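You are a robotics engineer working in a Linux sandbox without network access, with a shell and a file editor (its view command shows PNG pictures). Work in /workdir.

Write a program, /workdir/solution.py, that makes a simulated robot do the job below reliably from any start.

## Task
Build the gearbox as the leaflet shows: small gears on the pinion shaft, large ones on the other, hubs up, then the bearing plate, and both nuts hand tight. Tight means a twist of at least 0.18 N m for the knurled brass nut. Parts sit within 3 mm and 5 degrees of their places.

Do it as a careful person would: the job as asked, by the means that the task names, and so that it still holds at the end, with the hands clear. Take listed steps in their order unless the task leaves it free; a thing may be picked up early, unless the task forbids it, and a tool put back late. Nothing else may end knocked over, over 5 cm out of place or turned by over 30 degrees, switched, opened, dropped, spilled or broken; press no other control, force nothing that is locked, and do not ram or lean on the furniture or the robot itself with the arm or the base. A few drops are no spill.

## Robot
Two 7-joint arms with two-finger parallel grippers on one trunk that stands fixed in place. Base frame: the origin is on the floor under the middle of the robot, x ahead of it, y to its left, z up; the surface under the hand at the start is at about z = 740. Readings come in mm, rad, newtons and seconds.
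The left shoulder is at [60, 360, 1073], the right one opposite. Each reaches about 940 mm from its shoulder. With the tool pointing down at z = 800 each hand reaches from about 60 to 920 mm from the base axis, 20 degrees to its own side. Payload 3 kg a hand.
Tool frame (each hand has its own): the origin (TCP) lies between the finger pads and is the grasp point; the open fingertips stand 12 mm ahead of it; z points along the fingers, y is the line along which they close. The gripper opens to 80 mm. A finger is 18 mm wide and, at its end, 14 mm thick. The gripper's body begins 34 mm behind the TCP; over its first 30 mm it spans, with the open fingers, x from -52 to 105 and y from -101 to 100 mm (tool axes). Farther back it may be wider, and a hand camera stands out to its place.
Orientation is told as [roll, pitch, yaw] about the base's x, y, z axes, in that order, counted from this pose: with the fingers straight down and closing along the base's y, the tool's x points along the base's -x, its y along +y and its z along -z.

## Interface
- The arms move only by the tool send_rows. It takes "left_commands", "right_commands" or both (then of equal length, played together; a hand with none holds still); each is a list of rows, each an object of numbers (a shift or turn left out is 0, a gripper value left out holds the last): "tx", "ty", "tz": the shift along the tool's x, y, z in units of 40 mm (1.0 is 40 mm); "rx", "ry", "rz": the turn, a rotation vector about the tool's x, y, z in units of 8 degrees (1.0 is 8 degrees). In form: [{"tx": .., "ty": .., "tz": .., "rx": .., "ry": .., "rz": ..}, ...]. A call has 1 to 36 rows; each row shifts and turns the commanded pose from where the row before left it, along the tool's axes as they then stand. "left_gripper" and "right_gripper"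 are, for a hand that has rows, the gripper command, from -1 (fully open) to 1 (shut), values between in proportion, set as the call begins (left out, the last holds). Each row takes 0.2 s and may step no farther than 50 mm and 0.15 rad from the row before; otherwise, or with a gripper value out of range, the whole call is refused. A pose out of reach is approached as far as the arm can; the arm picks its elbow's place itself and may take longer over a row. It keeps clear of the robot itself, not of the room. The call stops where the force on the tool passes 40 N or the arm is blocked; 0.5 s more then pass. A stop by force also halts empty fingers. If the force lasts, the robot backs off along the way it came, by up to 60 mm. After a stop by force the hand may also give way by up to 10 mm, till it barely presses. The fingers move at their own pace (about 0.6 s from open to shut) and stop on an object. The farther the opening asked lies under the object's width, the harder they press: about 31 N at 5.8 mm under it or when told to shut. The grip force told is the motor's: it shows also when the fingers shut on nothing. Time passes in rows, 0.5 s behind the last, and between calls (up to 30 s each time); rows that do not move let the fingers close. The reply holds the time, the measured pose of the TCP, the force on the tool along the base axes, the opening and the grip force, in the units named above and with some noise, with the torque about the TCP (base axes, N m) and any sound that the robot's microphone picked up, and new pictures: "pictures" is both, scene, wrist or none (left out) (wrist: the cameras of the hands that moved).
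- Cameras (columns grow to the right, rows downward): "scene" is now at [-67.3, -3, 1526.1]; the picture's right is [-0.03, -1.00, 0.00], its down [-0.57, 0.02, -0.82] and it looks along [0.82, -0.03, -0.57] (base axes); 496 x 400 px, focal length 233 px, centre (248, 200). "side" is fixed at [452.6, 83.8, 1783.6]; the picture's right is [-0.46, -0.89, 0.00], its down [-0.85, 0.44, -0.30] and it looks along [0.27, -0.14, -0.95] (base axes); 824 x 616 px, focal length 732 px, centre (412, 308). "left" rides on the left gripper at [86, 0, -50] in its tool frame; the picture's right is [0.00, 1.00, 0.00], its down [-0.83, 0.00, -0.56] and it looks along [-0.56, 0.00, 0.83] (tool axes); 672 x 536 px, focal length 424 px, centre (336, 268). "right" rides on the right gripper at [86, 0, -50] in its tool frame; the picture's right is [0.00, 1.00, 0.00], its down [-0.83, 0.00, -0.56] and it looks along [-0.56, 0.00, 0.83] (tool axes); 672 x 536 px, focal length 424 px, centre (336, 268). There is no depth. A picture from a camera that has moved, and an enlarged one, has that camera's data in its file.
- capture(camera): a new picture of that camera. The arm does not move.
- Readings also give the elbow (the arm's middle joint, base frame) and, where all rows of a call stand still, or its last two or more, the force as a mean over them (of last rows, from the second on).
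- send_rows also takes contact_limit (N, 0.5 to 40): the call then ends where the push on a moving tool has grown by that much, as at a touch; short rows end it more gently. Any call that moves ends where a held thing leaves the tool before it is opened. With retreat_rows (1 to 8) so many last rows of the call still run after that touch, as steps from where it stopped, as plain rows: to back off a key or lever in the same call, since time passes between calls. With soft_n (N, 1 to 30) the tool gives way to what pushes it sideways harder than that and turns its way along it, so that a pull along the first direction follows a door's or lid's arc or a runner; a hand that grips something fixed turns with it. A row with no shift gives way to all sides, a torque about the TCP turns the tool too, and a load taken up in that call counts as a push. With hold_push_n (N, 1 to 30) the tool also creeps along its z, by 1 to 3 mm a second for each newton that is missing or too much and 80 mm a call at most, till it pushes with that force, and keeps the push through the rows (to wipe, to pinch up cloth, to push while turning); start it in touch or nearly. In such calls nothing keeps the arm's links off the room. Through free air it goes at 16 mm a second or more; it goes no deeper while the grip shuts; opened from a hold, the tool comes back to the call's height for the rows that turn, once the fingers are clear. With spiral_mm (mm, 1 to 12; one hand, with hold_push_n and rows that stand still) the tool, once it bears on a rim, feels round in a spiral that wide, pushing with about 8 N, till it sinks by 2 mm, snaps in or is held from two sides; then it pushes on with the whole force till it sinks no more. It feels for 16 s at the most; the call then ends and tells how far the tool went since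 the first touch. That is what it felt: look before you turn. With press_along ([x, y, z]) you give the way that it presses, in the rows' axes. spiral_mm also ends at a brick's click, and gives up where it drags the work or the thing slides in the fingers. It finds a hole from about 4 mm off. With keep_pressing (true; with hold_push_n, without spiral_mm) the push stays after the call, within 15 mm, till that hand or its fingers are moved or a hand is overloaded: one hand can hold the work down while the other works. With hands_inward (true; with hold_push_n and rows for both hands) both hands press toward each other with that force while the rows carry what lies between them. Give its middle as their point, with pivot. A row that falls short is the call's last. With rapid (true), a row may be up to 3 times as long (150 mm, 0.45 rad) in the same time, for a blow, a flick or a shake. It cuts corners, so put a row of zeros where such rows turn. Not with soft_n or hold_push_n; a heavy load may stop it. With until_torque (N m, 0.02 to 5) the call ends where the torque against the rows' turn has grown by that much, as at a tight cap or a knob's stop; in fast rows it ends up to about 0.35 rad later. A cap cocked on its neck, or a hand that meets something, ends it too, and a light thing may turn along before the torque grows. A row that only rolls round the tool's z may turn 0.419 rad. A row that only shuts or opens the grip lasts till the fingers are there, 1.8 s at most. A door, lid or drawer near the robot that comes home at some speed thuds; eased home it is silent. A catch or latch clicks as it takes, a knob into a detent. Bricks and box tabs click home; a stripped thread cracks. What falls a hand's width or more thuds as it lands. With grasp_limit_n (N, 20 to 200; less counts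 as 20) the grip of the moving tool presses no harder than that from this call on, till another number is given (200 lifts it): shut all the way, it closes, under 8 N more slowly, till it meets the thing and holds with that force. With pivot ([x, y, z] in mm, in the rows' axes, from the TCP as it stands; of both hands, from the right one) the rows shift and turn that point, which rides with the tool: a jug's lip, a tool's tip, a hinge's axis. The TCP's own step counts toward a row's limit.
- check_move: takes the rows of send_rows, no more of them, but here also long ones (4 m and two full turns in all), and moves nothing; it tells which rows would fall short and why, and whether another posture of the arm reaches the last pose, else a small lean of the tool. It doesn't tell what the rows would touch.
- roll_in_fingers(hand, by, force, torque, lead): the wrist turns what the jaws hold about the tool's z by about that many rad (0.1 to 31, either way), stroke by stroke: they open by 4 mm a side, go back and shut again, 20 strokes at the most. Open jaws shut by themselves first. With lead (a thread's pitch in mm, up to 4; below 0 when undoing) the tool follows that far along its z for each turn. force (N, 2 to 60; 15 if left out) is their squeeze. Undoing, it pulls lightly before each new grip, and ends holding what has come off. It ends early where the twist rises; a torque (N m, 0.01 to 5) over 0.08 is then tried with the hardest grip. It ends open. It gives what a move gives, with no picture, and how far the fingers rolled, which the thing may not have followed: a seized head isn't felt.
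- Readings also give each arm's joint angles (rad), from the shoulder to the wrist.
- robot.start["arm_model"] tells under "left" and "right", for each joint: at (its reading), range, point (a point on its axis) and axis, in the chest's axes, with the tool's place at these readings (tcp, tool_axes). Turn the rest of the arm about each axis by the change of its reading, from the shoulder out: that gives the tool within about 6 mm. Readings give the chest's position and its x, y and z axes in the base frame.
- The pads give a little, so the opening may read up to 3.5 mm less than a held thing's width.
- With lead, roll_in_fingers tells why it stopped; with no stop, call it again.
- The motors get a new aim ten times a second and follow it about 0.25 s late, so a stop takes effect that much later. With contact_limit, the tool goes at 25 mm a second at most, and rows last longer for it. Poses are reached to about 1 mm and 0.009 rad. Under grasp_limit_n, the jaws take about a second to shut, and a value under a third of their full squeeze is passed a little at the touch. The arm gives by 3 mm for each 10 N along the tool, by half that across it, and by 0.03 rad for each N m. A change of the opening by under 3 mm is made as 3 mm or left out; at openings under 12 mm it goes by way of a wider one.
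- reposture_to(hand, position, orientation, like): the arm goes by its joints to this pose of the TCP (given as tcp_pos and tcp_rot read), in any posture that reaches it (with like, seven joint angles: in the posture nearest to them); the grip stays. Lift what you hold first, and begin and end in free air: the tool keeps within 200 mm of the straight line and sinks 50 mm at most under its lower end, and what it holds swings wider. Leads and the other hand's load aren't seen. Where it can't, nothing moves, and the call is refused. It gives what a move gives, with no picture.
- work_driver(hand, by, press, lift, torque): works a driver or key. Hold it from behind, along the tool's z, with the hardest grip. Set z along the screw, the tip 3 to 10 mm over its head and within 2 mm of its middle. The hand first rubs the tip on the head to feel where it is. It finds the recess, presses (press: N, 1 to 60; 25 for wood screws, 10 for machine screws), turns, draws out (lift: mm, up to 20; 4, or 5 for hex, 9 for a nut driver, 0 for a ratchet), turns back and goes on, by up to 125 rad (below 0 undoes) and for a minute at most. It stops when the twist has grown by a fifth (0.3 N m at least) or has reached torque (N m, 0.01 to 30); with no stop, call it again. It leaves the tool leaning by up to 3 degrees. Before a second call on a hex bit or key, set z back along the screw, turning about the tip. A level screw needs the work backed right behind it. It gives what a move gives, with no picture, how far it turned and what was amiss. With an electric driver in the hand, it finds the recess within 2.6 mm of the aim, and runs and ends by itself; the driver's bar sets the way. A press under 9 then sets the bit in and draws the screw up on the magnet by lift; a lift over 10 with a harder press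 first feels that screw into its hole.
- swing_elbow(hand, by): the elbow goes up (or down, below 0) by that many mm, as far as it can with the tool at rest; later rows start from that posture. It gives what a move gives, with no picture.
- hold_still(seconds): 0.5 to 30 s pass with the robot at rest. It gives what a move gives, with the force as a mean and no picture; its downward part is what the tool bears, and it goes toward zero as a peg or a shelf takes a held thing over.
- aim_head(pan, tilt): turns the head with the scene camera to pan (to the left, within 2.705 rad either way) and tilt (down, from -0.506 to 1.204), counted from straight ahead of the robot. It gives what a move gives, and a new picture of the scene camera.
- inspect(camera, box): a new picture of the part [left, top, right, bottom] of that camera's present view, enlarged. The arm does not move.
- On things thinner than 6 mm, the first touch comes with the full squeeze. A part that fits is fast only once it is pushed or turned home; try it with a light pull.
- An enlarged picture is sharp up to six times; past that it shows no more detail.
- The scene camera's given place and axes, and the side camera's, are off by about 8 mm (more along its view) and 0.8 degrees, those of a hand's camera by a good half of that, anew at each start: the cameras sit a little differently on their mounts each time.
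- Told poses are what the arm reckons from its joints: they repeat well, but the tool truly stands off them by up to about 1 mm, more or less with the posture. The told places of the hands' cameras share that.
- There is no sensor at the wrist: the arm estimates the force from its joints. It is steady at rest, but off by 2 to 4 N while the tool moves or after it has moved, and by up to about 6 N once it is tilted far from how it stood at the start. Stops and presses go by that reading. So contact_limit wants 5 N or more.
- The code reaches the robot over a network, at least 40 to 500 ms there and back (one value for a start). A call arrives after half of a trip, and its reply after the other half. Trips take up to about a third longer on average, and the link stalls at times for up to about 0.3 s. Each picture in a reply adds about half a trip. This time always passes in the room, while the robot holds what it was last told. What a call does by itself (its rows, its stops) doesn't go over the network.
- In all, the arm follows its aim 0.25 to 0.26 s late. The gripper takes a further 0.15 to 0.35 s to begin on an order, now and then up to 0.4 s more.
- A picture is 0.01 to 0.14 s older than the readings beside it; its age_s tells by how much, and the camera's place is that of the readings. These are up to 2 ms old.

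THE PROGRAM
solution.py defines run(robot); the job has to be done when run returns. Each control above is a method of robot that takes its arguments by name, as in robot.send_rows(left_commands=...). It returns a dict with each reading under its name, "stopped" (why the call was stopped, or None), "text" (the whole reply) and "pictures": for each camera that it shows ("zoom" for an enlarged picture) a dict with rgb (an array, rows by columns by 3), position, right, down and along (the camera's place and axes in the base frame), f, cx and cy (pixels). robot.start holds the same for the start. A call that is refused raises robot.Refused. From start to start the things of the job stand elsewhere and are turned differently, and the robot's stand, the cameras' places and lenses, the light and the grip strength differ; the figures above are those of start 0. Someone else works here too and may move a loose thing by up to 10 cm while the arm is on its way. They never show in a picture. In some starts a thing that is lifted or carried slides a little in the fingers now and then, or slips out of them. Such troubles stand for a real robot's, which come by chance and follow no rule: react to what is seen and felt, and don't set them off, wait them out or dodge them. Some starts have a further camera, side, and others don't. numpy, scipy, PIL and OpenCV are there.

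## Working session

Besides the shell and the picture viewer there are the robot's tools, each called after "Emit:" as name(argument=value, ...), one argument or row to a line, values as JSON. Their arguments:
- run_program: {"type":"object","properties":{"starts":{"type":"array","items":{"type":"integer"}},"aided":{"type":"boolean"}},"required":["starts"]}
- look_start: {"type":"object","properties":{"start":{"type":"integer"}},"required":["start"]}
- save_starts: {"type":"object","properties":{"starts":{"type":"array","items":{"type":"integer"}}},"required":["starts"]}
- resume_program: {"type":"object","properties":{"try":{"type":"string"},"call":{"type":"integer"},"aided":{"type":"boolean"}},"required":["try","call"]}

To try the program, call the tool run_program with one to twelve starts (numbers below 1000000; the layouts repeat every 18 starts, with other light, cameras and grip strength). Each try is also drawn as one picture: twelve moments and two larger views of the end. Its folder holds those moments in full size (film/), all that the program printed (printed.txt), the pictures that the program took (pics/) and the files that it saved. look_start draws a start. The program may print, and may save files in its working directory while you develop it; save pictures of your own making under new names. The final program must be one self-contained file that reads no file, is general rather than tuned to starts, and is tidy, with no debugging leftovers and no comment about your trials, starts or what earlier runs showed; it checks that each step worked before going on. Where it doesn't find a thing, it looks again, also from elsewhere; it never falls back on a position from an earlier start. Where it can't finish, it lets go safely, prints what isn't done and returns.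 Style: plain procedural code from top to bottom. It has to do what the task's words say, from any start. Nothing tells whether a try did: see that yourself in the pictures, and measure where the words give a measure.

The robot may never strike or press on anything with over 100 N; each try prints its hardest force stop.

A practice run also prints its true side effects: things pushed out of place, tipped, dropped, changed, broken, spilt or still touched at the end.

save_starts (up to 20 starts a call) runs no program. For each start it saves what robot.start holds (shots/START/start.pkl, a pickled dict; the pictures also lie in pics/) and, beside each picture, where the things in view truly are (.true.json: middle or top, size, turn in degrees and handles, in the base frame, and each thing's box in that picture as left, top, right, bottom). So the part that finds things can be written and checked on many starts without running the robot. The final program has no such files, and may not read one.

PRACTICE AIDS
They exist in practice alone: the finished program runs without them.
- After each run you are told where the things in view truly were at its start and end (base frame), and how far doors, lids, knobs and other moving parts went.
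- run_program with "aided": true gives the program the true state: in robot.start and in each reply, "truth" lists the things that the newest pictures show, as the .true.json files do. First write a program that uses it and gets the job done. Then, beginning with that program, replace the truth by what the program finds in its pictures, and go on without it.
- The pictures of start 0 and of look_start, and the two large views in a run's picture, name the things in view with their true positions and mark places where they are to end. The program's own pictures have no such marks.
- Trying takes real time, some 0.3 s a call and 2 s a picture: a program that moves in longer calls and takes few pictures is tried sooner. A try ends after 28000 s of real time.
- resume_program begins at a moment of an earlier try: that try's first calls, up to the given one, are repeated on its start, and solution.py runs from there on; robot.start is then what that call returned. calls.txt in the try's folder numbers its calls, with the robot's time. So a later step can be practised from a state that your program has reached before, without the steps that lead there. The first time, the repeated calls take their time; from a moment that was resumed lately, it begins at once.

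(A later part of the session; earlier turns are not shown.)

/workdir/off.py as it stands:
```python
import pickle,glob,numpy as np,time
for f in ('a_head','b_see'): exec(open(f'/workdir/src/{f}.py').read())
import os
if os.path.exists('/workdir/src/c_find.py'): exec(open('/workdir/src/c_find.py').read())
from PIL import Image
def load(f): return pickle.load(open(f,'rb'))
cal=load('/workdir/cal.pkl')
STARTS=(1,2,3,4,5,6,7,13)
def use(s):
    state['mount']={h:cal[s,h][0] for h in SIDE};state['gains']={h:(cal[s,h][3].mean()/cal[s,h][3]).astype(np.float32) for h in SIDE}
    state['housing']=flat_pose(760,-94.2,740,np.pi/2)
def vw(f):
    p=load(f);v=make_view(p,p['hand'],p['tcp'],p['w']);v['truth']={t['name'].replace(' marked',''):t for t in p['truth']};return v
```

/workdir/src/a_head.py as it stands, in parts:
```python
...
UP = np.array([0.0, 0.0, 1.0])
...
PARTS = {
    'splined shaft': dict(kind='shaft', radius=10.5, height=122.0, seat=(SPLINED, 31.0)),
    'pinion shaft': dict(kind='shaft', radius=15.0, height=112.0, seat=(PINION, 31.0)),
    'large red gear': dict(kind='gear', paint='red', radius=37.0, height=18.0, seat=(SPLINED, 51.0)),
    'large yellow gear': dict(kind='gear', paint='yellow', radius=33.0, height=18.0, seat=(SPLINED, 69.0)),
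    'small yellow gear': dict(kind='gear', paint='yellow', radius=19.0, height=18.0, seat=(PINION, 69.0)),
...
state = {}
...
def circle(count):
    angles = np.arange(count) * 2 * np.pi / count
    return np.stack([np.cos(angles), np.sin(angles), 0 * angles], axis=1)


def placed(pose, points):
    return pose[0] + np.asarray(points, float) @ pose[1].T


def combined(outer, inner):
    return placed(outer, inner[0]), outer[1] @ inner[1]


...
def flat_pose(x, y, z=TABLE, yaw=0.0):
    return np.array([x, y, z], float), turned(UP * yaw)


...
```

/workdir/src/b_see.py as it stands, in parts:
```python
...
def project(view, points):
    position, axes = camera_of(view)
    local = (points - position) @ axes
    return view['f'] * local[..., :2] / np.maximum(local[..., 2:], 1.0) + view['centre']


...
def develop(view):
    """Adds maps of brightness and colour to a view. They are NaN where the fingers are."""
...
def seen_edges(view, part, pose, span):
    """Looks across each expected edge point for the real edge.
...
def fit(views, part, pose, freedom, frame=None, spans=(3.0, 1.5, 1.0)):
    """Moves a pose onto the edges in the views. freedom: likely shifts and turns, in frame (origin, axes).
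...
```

```bash
cd /workdir && cat >> off.py <<'E'
def kv(f):
    d=load(f);state.update(mount=d['mount'],gains=d['gains'],housing=d['housing']);d['rgb']=cv2.imdecode(d['rgb'],1);develop(d);return d
def overlay(v,part,pose,half=110,sc=2,span=1.5,centre=None):
    c=project(v,placed(pose,[0,0,part.get('height',0)/2]) if centre is None else centre)
    M=np.array([[-sc,0,sc*(half+c[0])],[0,-sc,sc*(half+c[1])]],float)
    im=cv2.warpAffine(v['rgb'],M,(2*half*sc,2*half*sc),flags=cv2.INTER_CUBIC)
    P,N,m=seen_edges(v,part,pose,span)
    for p,n,e in zip(P,N,m):
        a=M@np.r_[project(v,p),1];cv2.circle(im,tuple(a.round().astype(int)),1,(0,255,255),-1)
        if np.isfinite(e): b=M@np.r_[project(v,p-n*e),1];cv2.circle(im,tuple(b.round().astype(int)),1,(255,0,255),-1)
    return im
def sheet(ims,cols):
    ims=ims+[ims[0]*0]*(-len(ims)%cols)
    Image.fromarray(np.vstack([np.hstack(ims[i:i+cols]) for i in range(0,len(ims),cols)])).save('/workdir/pics/a.png')
E
cat > t6.py <<'E'
exec(open('off.py').read())
ims=[]
for f in ('014_start7/v0277_hold','014_start7/v0279_hold','014_start7/v0297_hold','014_start2/v0331_hold','014_start3/v0187_hold','014_start2/v0255_hold','014_start7/v0047_hold','014_start7/v0063_hold'):
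    g=glob.glob('runs/'+f+'.pkl')
    if not g: print('no',f);continue
    v=kv(g[0]);n,h=v['held'][v['hand']];pose=combined(v['tool'],h)
    ims.append(overlay(v,PARTS[n],pose,half=220 if 'shaft' in n or 'plate' in n else 110,sc=1 if 'shaft' in n or 'plate' in n else 2))
sheet(ims,4)
E
python t6.py
```

```text
(no output)
```

View /workdir/pics/a.png

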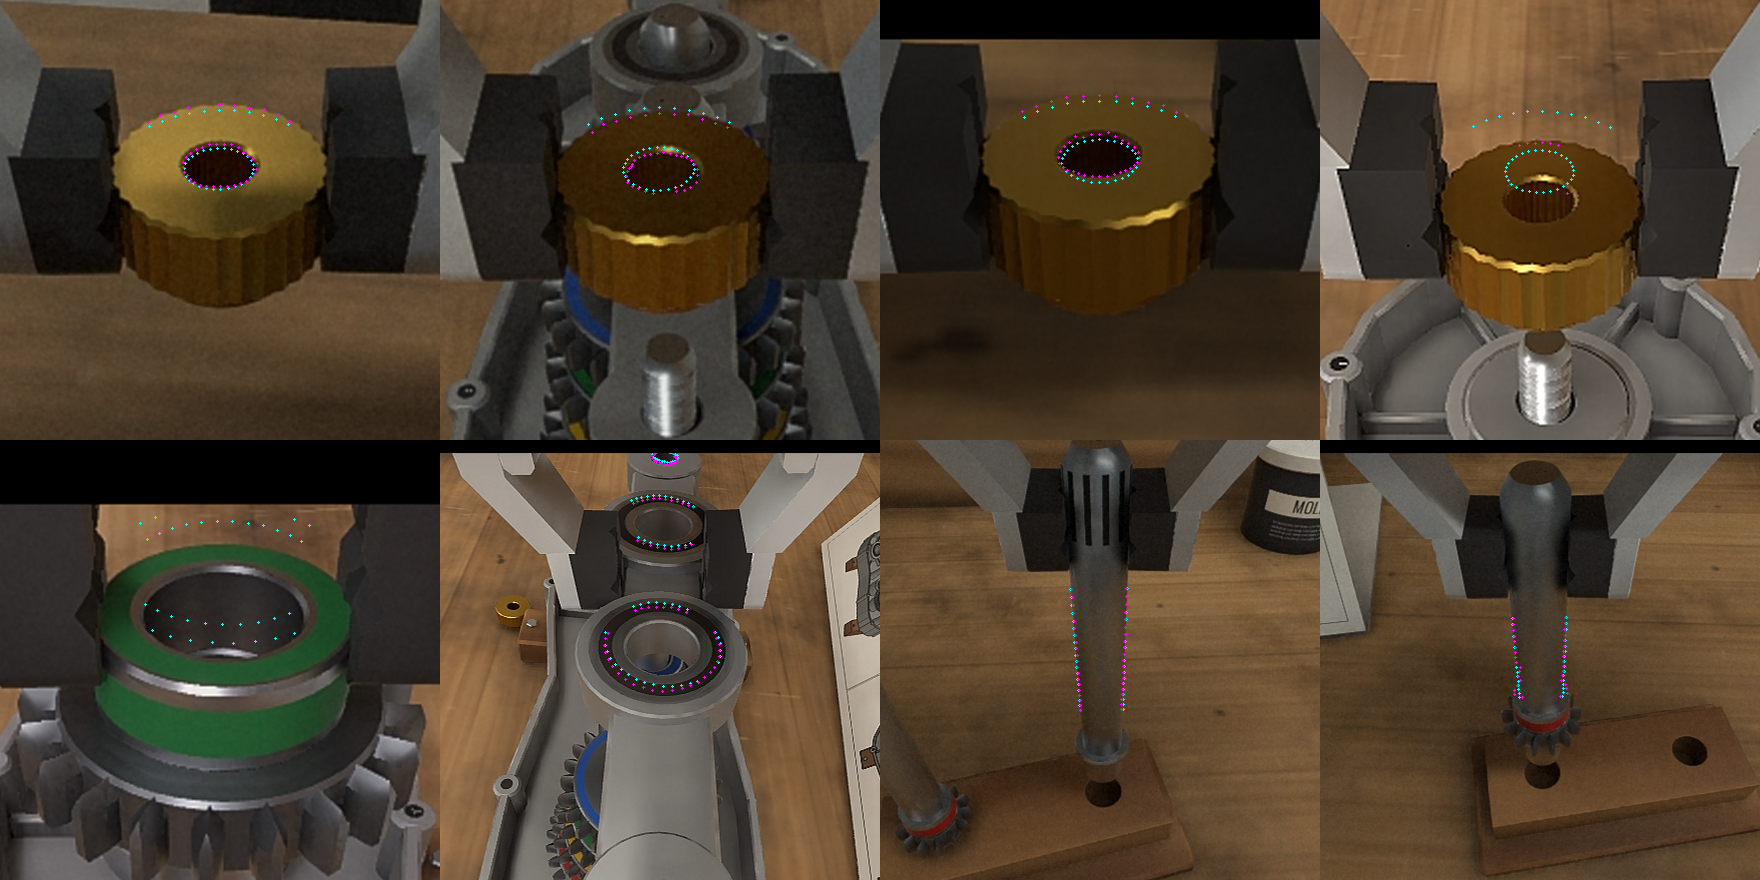

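```bash
cd /workdir && cat > t7.py <<'E'
exec(open('off.py').read())
use(4);H=flat_pose(760.0,-93.9,740,np.pi/2)
def top(v,z,s=.45):
    u,w=np.meshgrid(np.arange(250,-105,-s),np.arange(-115,115,s));P=placed(H,np.stack([u,w,0*u+z],-1))
    px=project(v,P).astype(np.float32);im=cv2.remap(v['rgb'],px[...,0],px[...,1],cv2.INTER_CUBIC)
    for a in range(-100,251,20):
        for b in range(-100,101,20): cv2.circle(im,(int((250-a)/s),int((b+115)/s)),2 if a and b else 4,(255,0,255) if a%100 and b%100 else (0,255,255),-1)
    return im
V=[vw(f'runs/011_start4/{k}.pkl') for k in('right_c0','left_ov1')]
sheet([top(V[0],51),top(V[1],51),top(V[0],22),top(V[1],22)],2)
E
python t7.py
```

```text
(no output)
```

View /workdir/pics/a.png

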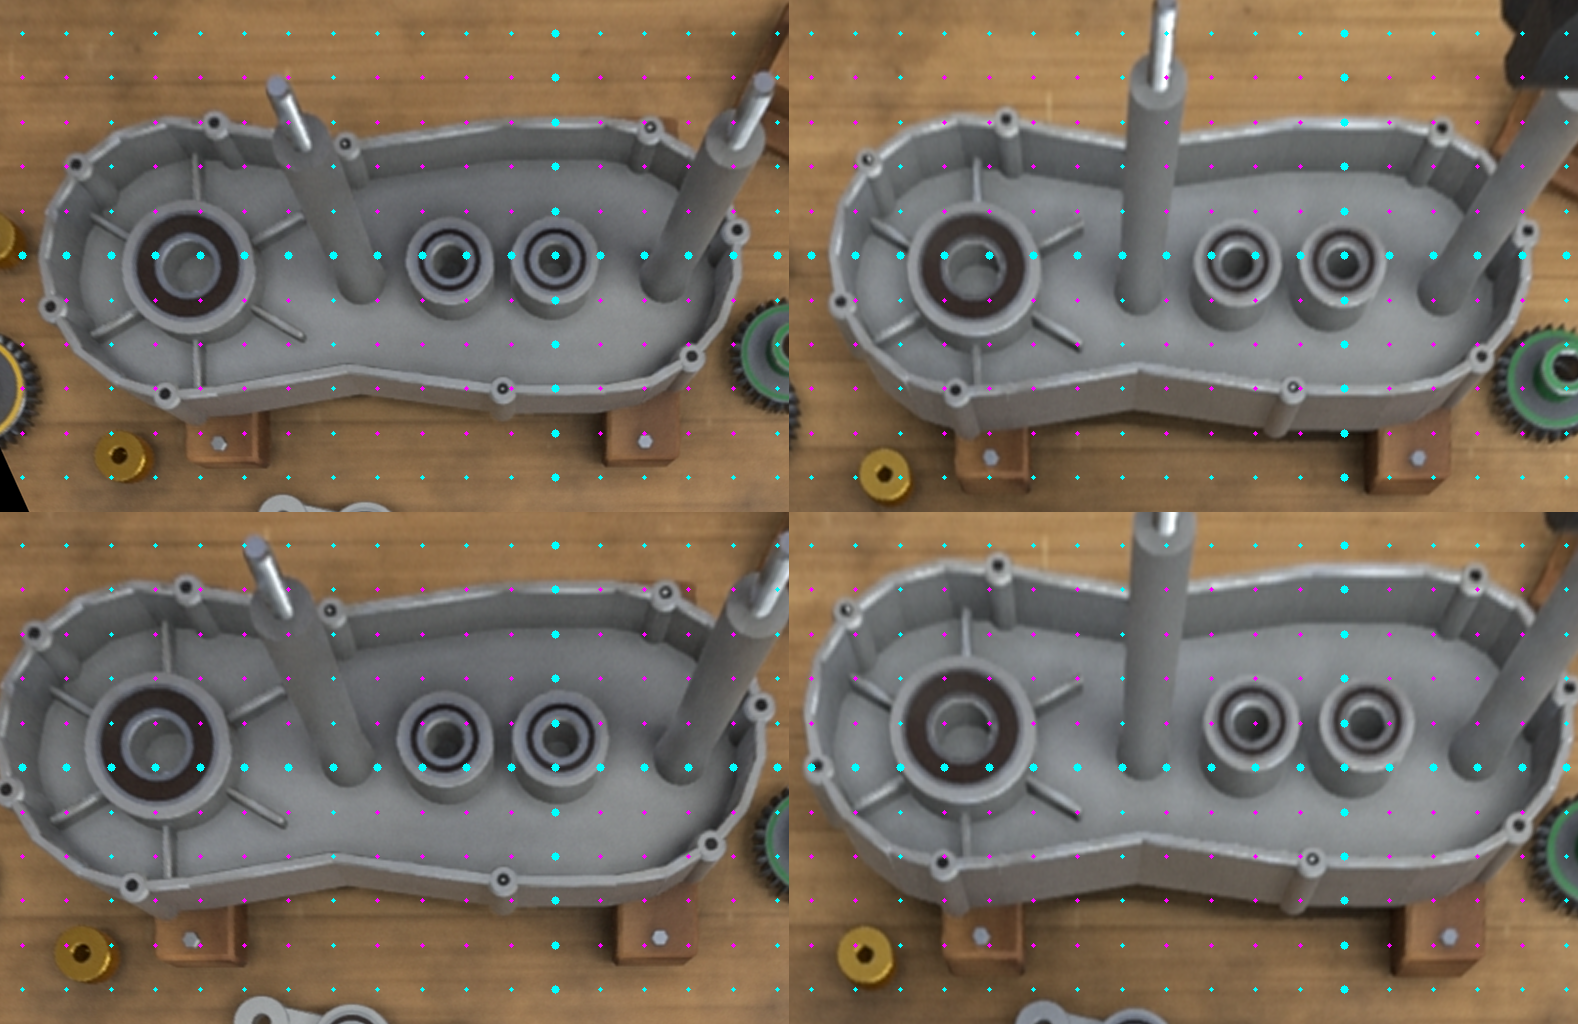

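```bash
cd /workdir && grep -h -E "  roll|inserted .* nut" runs/014_start{2,3,4,6}/log.txt | cut -c1-110 | sed 's/the twist at the wrist rose to the torque asked for/TORQUE/'; cat > t8.py <<'E'
exec(open('off.py').read())
ims=[];import collections;D=collections.defaultdict(list)
for f in sorted(glob.glob('runs/014_start*/v*_seated.pkl')):
    v=kv(f);n=v['fitted'][-1];part=PARTS[n]
    if part['kind']=='shaft': continue
    seat=v['poses'][n]
    r=[fit([v],part,(seat[0]+UP*dz,seat[1]),(.5,.5,3,.02,.02,1e-5),spans=(1.5,1.)) for dz in (0,4,8,-18)]
    D[n].append(f"{r[0][0][0][2]-seat[0][2]:.1f}/{r[0][1]:.2f}({max(a for p,a in r[1:] if abs(p[0][2]-seat[0][2])>2):.2f})" if any(abs(p[0][2]-seat[0][2])>2 for p,a in r[1:]) else '?')
    if 'start3' in f: ims.append(overlay(v,part,seat,half=110,sc=1.5 and 2))
for k in D: print(k,*D[k])
sheet([cv2.resize(i,(330,330)) for i in ims],5)
E
python t8.py
```

```text
600 #290 inserted first nut True 889.4 seat 874.0 entry 890.0 (0.500 -0.800 0.500)
666 #291   roll None 19.02 [759.5 -147.9 899.9]
729 #292   roll None 15.53 [759.8 -147.7 896.8]
778 #293   roll TORQUE 7.28 [759.4 -147.8 895.4]
861 #333 inserted second nut True 892.9 seat 874.0 entry 890.0 (-1.000 0.900 0.400)
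927 #334   roll None 18.68 [759.4 -0.700 900.2]
991 #335   roll None 15.71 [759.4 -1.70 896.4]
1037 #336   roll TORQUE 5.45 [759.5 -1.80 894.5]
496 #295 inserted first nut True 889.0 seat 874.0 entry 890.0 (0.000 0.000 2.70)
561 #296   roll None 19.02 [760.2 -148.6 900.5]
624 #297   roll None 15.71 [760.2 -148.8 898.6]
697 #298   roll TORQUE 11.55 [760.5 -148.4 898.1]
751 #333 inserted second nut True 887.9 seat 874.0 entry 890.0 (-0.600 -0.200 1.10)
816 #334   roll None 18.68 [760.5 -2.60 897.8]
880 #335   roll None 15.71 [760.2 -2.20 895.1]
940 #336   roll TORQUE 8.10 [760.0 -2.40 893.9]
454 #268 inserted first nut True 888.9 seat 874.0 entry 890.0 (0.900 2.50 -2.30)
518 #269   roll None 18.85 [760.1 -147.8 900.7]
580 #270   roll None 15.71 [760.4 -148.4 898.3]
628 #271   roll TORQUE 8.85 [760.2 -148.3 897.4]
505 #287 inserted first nut True 887.8 seat 874.0 entry 890.0 (1.50 1.000 0.600)
569 #288   roll None 18.85 [760.1 -148.4 899.2]
633 #289   roll None 15.71 [760.2 -147.5 896.2]
698 #290   roll None 11.61 [760.0 -147.9 894.5]
727 #291   roll TORQUE 2.16 [760.2 -147.4 894.5]
large red gear 0.7/0.82(0.62) -0.1/0.82(0.22) 0.5/0.82(0.65) 0.3/0.82(0.04) 0.3/0.82(0.20) 0.6/0.82(0.50) 0.4/0.82(0.63) 0.7/0.80(0.20)
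large yellow gear 0.3/0.73(0.08) -0.4/0.80(0.13) 0.4/0.79(0.09) 0.1/0.80(0.08) 0.4/0.74(0.06) 0.1/0.79(0.08) 0.3/0.79(0.06) 0.5/0.80(0.08)
small yellow gear 0.4/0.62(0.13) 0.1/0.74(0.24) -0.0/0.72(0.21) -0.3/0.55(0.04) 0.3/0.59(0.14) 0.0/0.71(0.17) -0.4/0.68(0.14) 0.5/0.74(0.28)
large green gear 0.1/0.80(0.13) 0.0/0.82(0.14) 0.2/0.81(0.11) 0.0/0.82(0.16) 0.2/0.82(0.17) 0.1/0.82(0.13) 0.0/0.81(0.12) 0.7/0.81(0.06)
small green gear -0.1/0.63(0.21) 0.1/0.76(0.18) 0.8/0.67(0.13) -0.6/0.68(0.19) -0.1/0.67(0.18) -0.9/0.74(0.21) -0.3/0.72(0.22) 0.3/0.72(0.19)
large blue gear 0.3/0.76(0.14) -0.1/0.81(0.23) 0.1/0.79(0.20) -0.0/0.79(0.25) 0.4/0.78(0.22) 0.2/0.80(0.23) 0.1/0.80(0.21) 0.7/0.80(0.25)
small blue gear 0.6/0.77(0.14) 0.6/0.81(0.14) 0.7/0.80(0.17) 0.3/0.81(0.15) 0.4/0.81(0.13) 0.2/0.80(0.15) 0.4/0.82(0.15) 0.8/0.80(0.15)
bearing plate 0.1/0.58(0.18) 0.5/0.53(0.24) 0.0/0.51(0.19) 0.6/0.53(0.19) 0.5/0.51(0.22) 0.4/0.50(0.21) 0.9/0.52(0.45)
first nut -0.3/0.67(0.23) -0.4/0.71(0.19) -0.6/0.63(0.21) -0.3/0.63(0.19) -0.8/0.25(0.00) 0.2/0.73(0.27)
second nut -0.3/0.71(0.12) -0.1/0.67(0.23) -0.5/0.65(0.29)
```

View /workdir/pics/a.png

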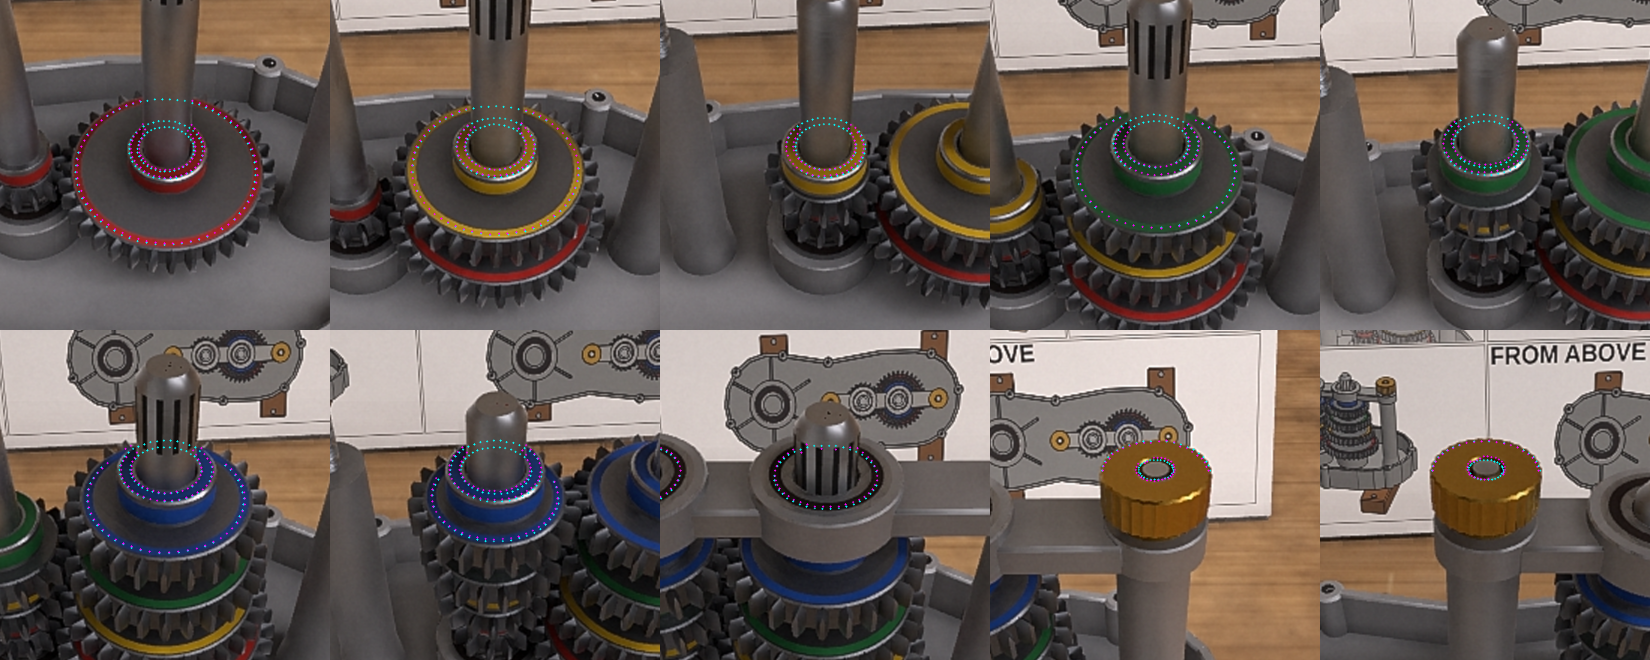

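```bash
cd /workdir; ls; wc -l src/*; cat build.sh; cat src/a_head.py src/b_see.py
```

```text
build.sh
cal.pkl
cal0.py
cal1.py
cal2.py
d0.npy
geo.py
h18.py
holds.py
hv.py
lib0.py
lib1.py
list_truth.py
mont.py
off.py
pics
pk2png.py
prof0.py
prof1.py
prof2.py
runs
shots
solution.py
src
start0
t1.py
t2.py
t3.py
t4.py
t5.py
t6.py
t7.py
t8.py
   84 src/a_head.py
  213 src/b_see.py
  147 src/c_find.py
  218 src/d_move.py
  110 src/e_survey.py
  278 src/f_job.py
   39 src/z_debug.py
 1089 total
cd /workdir && cat src/[a-f]_*.py src/z_debug.py > solution.py && python -c "import ast;ast.parse(open('solution.py').read())" && wc -l solution.py
"""Builds the gearbox of the leaflet: shafts, gears, bearing plate, nuts.

All lengths are in mm, in the robot's base frame. A pose is a pair (position, axes). A part's own
origin is the middle of its underside, with z along its bore; the plate's and the housing's origin
lies on the splined shaft's axis, with x towards the pinion shaft.
"""
import cv2
import numpy as np
from scipy import ndimage
from scipy.spatial.transform import Rotation

TABLE = 740.0
UP = np.array([0.0, 0.0, 1.0])
DOWN_AXES = np.diag([-1.0, 1.0, -1.0])
SIDE = {'left': 1.0, 'right': -1.0}
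BENCH = (530.0, 940.0, -560.0, 480.0)  # x and y limits of where parts are looked for

# Places along the housing, and the heights of its features above the table.
SPLINED, PINION, STUDS = 0.0, 48.0, (-54.0, 92.0)
BEARING_TOP, POST_TOP, STUD_TOP = 48.0, 124.0, 150.0
IN_BLOCK, BLOCK_PITCH = TABLE + 8.0, 70.0  # the height of the shafts' feet in their block, and their spacing

# The parts in the leaflet's order. seat: place along the housing and height of the underside.
PARTS = {
    'splined shaft': dict(kind='shaft', radius=10.5, height=122.0, seat=(SPLINED, 31.0)),
    'pinion shaft': dict(kind='shaft', radius=15.0, height=112.0, seat=(PINION, 31.0)),
    'large red gear': dict(kind='gear', paint='red', radius=37.0, height=18.0, seat=(SPLINED, 51.0)),
    'large yellow gear': dict(kind='gear', paint='yellow', radius=33.0, height=18.0, seat=(SPLINED, 69.0)),
    'small yellow gear': dict(kind='gear', paint='yellow', radius=19.0, height=18.0, seat=(PINION, 69.0)),
    'large green gear': dict(kind='gear', paint='green', radius=30.0, height=18.0, seat=(SPLINED, 87.0)),
    'small green gear': dict(kind='gear', paint='green', radius=22.0, height=18.0, seat=(PINION, 87.0)),
    'large blue gear': dict(kind='gear', paint='blue', radius=28.0, height=18.0, seat=(SPLINED, 105.0)),
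    'small blue gear': dict(kind='gear', paint='blue', radius=24.0, height=18.0, seat=(PINION, 105.0)),
    'bearing plate': dict(kind='plate', radius=19.0, height=12.0, seat=(SPLINED, POST_TOP)),
    'first nut': dict(kind='nut', radius=13.0, height=14.0, seat=(STUDS[0], 134.0)),
    'second nut': dict(kind='nut', radius=13.0, height=14.0, seat=(STUDS[1], 134.0)),
}
HOUSING = dict(kind='housing')

state = {}


# ---------------------------------------------------------------- geometry

def turned(rotvec):
    return Rotation.from_rotvec(rotvec).as_matrix()


def rotvec_of(axes):
    return Rotation.from_matrix(axes).as_rotvec()


def unit(v):
    return v / np.linalg.norm(v, axis=-1, keepdims=True)


def circle(count):
    angles = np.arange(count) * 2 * np.pi / count
    return np.stack([np.cos(angles), np.sin(angles), 0 * angles], axis=1)


def placed(pose, points):
    return pose[0] + np.asarray(points, float) @ pose[1].T


def combined(outer, inner):
    return placed(outer, inner[0]), outer[1] @ inner[1]


def inverted(pose):
    return -pose[0] @ pose[1], pose[1].T


def flat_pose(x, y, z=TABLE, yaw=0.0):
    return np.array([x, y, z], float), turned(UP * yaw)


def tilt_of(axes):
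    return np.arccos(np.clip(axes[2, 2], -1, 1))


def gap(a, b):
    return np.hypot(a[0] - b[0], a[1] - b[1])


# ---------------------------------------------------------------- pictures

def camera_of(view):
    """The camera's pose, with the error of its mount taken out."""
    mount = state['mount'][view['hand']]
    return combined(view['told'], (mount[:3], turned(mount[3:])))


def project(view, points):
    position, axes = camera_of(view)
    local = (points - position) @ axes
    return view['f'] * local[..., :2] / np.maximum(local[..., 2:], 1.0) + view['centre']


def make_view(picture, hand, tool, opening):
    axes = turned(rotvec_of(np.array([picture['right'], picture['down'], picture['along']], float).T))
    view = dict(hand=hand, tool=tool, opening=opening, rgb=picture['rgb'], f=picture['f'],
                told=(np.array(picture['position'], float), axes),
                centre=np.array([picture['cx'], picture['cy']]) - 0.5)
    develop(view)
    return view


def develop(view):
    """Adds maps of brightness and colour to a view. They are NaN where the fingers are."""
    smooth = cv2.GaussianBlur(view['rgb'].astype(np.float32), (0, 0), 0.7)
    log = np.log(smooth * state['gains'][view['hand']] + 12).astype(np.float32)
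    hidden = np.zeros(log.shape[:2], np.uint8)
    half = view['opening'] / 2
    for side in (-1, 1):
        corners = [(x, side * (half + y), z) for x in (-10.5, 10.5)
                   for y, z in ((-0.5, 13), (15, 13), (-0.5, -12), (18, -6), (34, -36), (12, -36))]
        outline = project(view, placed(view['tool'], corners)).round().astype(np.int32)
        cv2.fillConvexPoly(hidden, cv2.convexHull(outline), 1)
    log[hidden > 0] = np.nan
    redness = log[..., 0] - log[..., 1]
    warmth = (log[..., 0] + log[..., 1]) / 2 - log[..., 2]
    view['maps'] = dict(
        light=log.mean(axis=2),
        red=np.maximum(redness - 0.55 * abs(warmth), 0),
        green=np.maximum(-redness - 0.55 * abs(warmth), 0),
        yellow=np.maximum(warmth - 1.9 * abs(redness), 0),
        blue=np.maximum(-warmth, 0),
        grey=np.clip(1 - np.hypot(redness, warmth) / 0.5, 0, 1),
        not_wood=np.minimum(np.hypot(redness - 0.24, warmth - 0.46) / 0.35, 1))


def sample(view, feature, points):
    pixels = project(view, points)
    return ndimage.map_coordinates(view['maps'][feature], [pixels[..., 1], pixels[..., 0]], order=1, cval=np.nan)


def level_grid(z, box, step):
    x, y = np.meshgrid(np.arange(box[0], box[1], step), np.arange(box[2], box[3], step), indexing='ij')
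    return np.stack([x, y, np.full(x.shape, z)], axis=-1)


def from_above(view, feature, grid):
    pixels = project(view, grid).astype(np.float32)
    return cv2.remap(view['maps'][feature], pixels[..., 0], pixels[..., 1], cv2.INTER_LINEAR, borderValue=np.nan)


def ring_contrast(image, step, inner, outer, margin):
    """At every cell, by how much a ring around it stands out from what borders on the ring."""
    half = int((outer + margin) / step) + 1
    radius = np.hypot(*np.mgrid[-half:half + 1, -half:half + 1]) * step
    ring = (radius >= inner) & (radius <= outer)
    border = (radius >= inner - margin) & (radius <= outer + margin) & ~ring
    seen = np.isfinite(image).astype(np.float32)
    means = []
    for mask in (ring, border):
        kernel = (mask / mask.sum()).astype(np.float32)
        share = cv2.filter2D(seen, -1, kernel, borderType=cv2.BORDER_CONSTANT)
        total = cv2.filter2D(np.nan_to_num(image), -1, kernel, borderType=cv2.BORDER_CONSTANT)
        means.append(np.where(share > 0.6, total / np.maximum(share, 0.6), np.nan))
    return np.nan_to_num(means[0] - means[1])


def peaks(score, grid, least, count):
    tops = np.argwhere((score == ndimage.maximum_filter(score, 11)) & (score > least))
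    tops = sorted(map(tuple, tops), key=lambda cell: -score[cell])
    return [grid[cell] for cell in tops[:count]]


def mean_seen(values):
    seen = np.isfinite(values)
    return values[seen].mean() if seen.mean() > 0.4 else np.nan


# ---------------------------------------------------------------- fitting a part's edges

EDGE_STEP = 0.125
_REACH = np.arange(-3, 3.01, EDGE_STEP)
_RISE = _REACH * np.exp(-_REACH ** 2 / 0.6)
_RIDGE = (1 - _REACH ** 2 / 1.7) * np.exp(-_REACH ** 2 / 3.4)
_RIDGE -= _RIDGE.mean()
PROFILES = {name: 2 * k / abs(k).sum() for name, k in
            dict(rise=_RISE, fall=-_RISE, ridge=_RIDGE, trough=-_RIDGE).items()}


def rings_of(part):
    """The circles that show on a part: (feature, profile, least contrast, x of middle, radius, height)."""
    if part['kind'] == 'housing':
        return [('light', 'trough', 0.12, x, 12.86, BEARING_TOP) for x in (SPLINED, PINION)]
    if part['kind'] == 'plate':
        return ([('light', 'trough', 0.12, x, 12.5, 12.0) for x in (SPLINED, PINION)]
                + [('light', 'rise', 0.12, x, 4.4, 9.7) for x in STUDS])
    if part['kind'] == 'nut':
        return [('light', 'rise', 0.15, 0.0, 4.0, 14.0), ('yellow', 'fall', 0.08, 0.0, 12.4, 13.8)]
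    rings = [(part['paint'], 'rise', 0.04, 0.0, 9.15, 18.0), (part['paint'], 'fall', 0.04, 0.0, 11.9, 18.0)]
    if part['radius'] > 23:
        rings.append((part['paint'], 'ridge', 0.04, 0.0, part['radius'] - 7, 9.0))
    return rings


def outline_sides(towards_eye):
    """The directions from an upright shaft's axis to the two lines of its outline."""
    level = towards_eye * (1, 1, 0)
    along = 7.5 / np.linalg.norm(level, axis=-1, keepdims=True).clip(10)
    return [along * unit(level) + side * np.sqrt(1 - along ** 2) * np.cross(UP, unit(level)) for side in (-1, 1)]


def marks_of(part, eye):
    """Edge points that show from eye, in the part's frame: (feature, profile, least, points, normals, tangents)."""
    if part['kind'] == 'shaft':
        heights = np.linspace(38, part['height'] - 9, 30)[:, None] * UP
        return [(('light', 'grey'), 'either', 0.05, heights + 7.5 * side, np.tile(side, (30, 1)), np.tile(UP, (30, 1)))
                for side in outline_sides(eye)]
    marks = []
    for feature, profile, least, x, radius, height in rings_of(part):
        normals = circle(int(24 + 1.5 * radius))
        points = normals * radius + (x, 0, height)
        shows = np.ones(len(points), bool)
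        if part['kind'] == 'gear' and profile == 'ridge':
            for level in (13.5, 18.0):
                passing = points + (eye - points) * (level - height) / (eye[2] - height)
                shows &= np.hypot(passing[:, 0], passing[:, 1]) > 14.5
        if part['kind'] == 'nut' and profile == 'fall':
            shows = ((eye - points) * normals).sum(axis=1) < 0
        marks.append((feature, profile, least, points[shows], normals[shows], np.cross(UP, normals[shows])))
    return marks


def profile_response(lines, profile):
    return np.lib.stride_tricks.sliding_window_view(lines, len(_REACH), axis=1) @ PROFILES[profile]


def seen_edges(view, part, pose, span):
    """Looks across each expected edge point for the real edge.

    Gives the points, the normals of the planes through the camera and the real edges, and the points'
    distances from those planes (NaN where no edge shows).
    """
    eye = camera_of(view)[0]
    offsets = np.arange(-span - 3, span + 3.01, EDGE_STEP)
    rim = len(_REACH) // 2
    found = []
    for feature, profile, least, points, normals, tangents in marks_of(part, placed(inverted(pose), eye)):
        points, normals, tangents = placed(pose, points), normals @ pose[1].T, tangents @ pose[1].T
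        lines = points[:, None] + normals[:, None] * offsets[:, None]
        if profile == 'either':
            response = sum(abs(profile_response(sample(view, f, lines), 'rise')) for f in feature)
        else:
            response = profile_response(sample(view, feature, lines), profile)
        in_view = np.isfinite(response[:, response.shape[1] // 2])
        response = np.nan_to_num(response)
        real = points + normals * offsets[rim + response.argmax(axis=1), None]
        planes = unit(np.cross(real - eye, tangents))
        misses = np.where(response.max(axis=1) > least, ((points - real) * planes).sum(axis=1), np.nan)
        found.append((points[in_view], planes[in_view], misses[in_view]))
    return [np.concatenate(column) for column in zip(*found)]


def robust_step(slopes, misses, freedom, drift, scale):
    """The change that brings the misses to zero, heedless of outliers; freedom bounds drift + change."""
    use = np.isfinite(misses)
    slopes, misses = slopes[use], misses[use]
    prior = np.diag(1 / np.asarray(freedom, float) ** 2)
    change = np.zeros(len(freedom))
    for _ in range(8):
        weights = 1 / (1 + ((misses + slopes @ change) / scale) ** 2) / 0.4 ** 2
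        change = -np.linalg.solve(slopes.T @ (slopes * weights[:, None]) + prior,
                                  slopes.T @ (weights * misses) + prior @ drift)
    return change


def fit(views, part, pose, freedom, frame=None, spans=(3.0, 1.5, 1.0)):
    """Moves a pose onto the edges in the views. freedom: likely shifts and turns, in frame (origin, axes).

    Gives the pose and the share of the edge points in view that agree with it.
    """
    origin, axes = frame or (pose[0], np.eye(3))
    drift, agree = np.zeros(6), 0.0
    for span in spans:
        points, planes, misses = map(np.concatenate, zip(*[seen_edges(view, part, pose, span) for view in views]))
        if np.isfinite(misses).sum() < 12:
            return pose, 0.0
        slopes = np.hstack([planes @ axes, np.cross(points - origin, planes) @ axes])
        change = robust_step(slopes, misses, freedom, drift, span / 4)
        drift += change
        turn = turned(axes @ change[3:])
        pose = origin + turn @ (pose[0] - origin) + axes @ change[:3], turn @ pose[1]
        origin = origin + axes @ change[:3]
        pixel = np.linalg.norm(pose[0] - camera_of(views[0])[0]) / views[0]['f']
        agree = (abs(np.nan_to_num(misses + slopes @ change, nan=9.0)) < 0.15 + 0.5 * pixel).mean()
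    return pose, agree


def on_level(part):
    """The freedom of a part that lies flat at a known height."""
    return 10, 10, 1e-3, 1e-5, 1e-5, 0.2 if part['kind'] in ('plate', 'housing') else 1e-5
```

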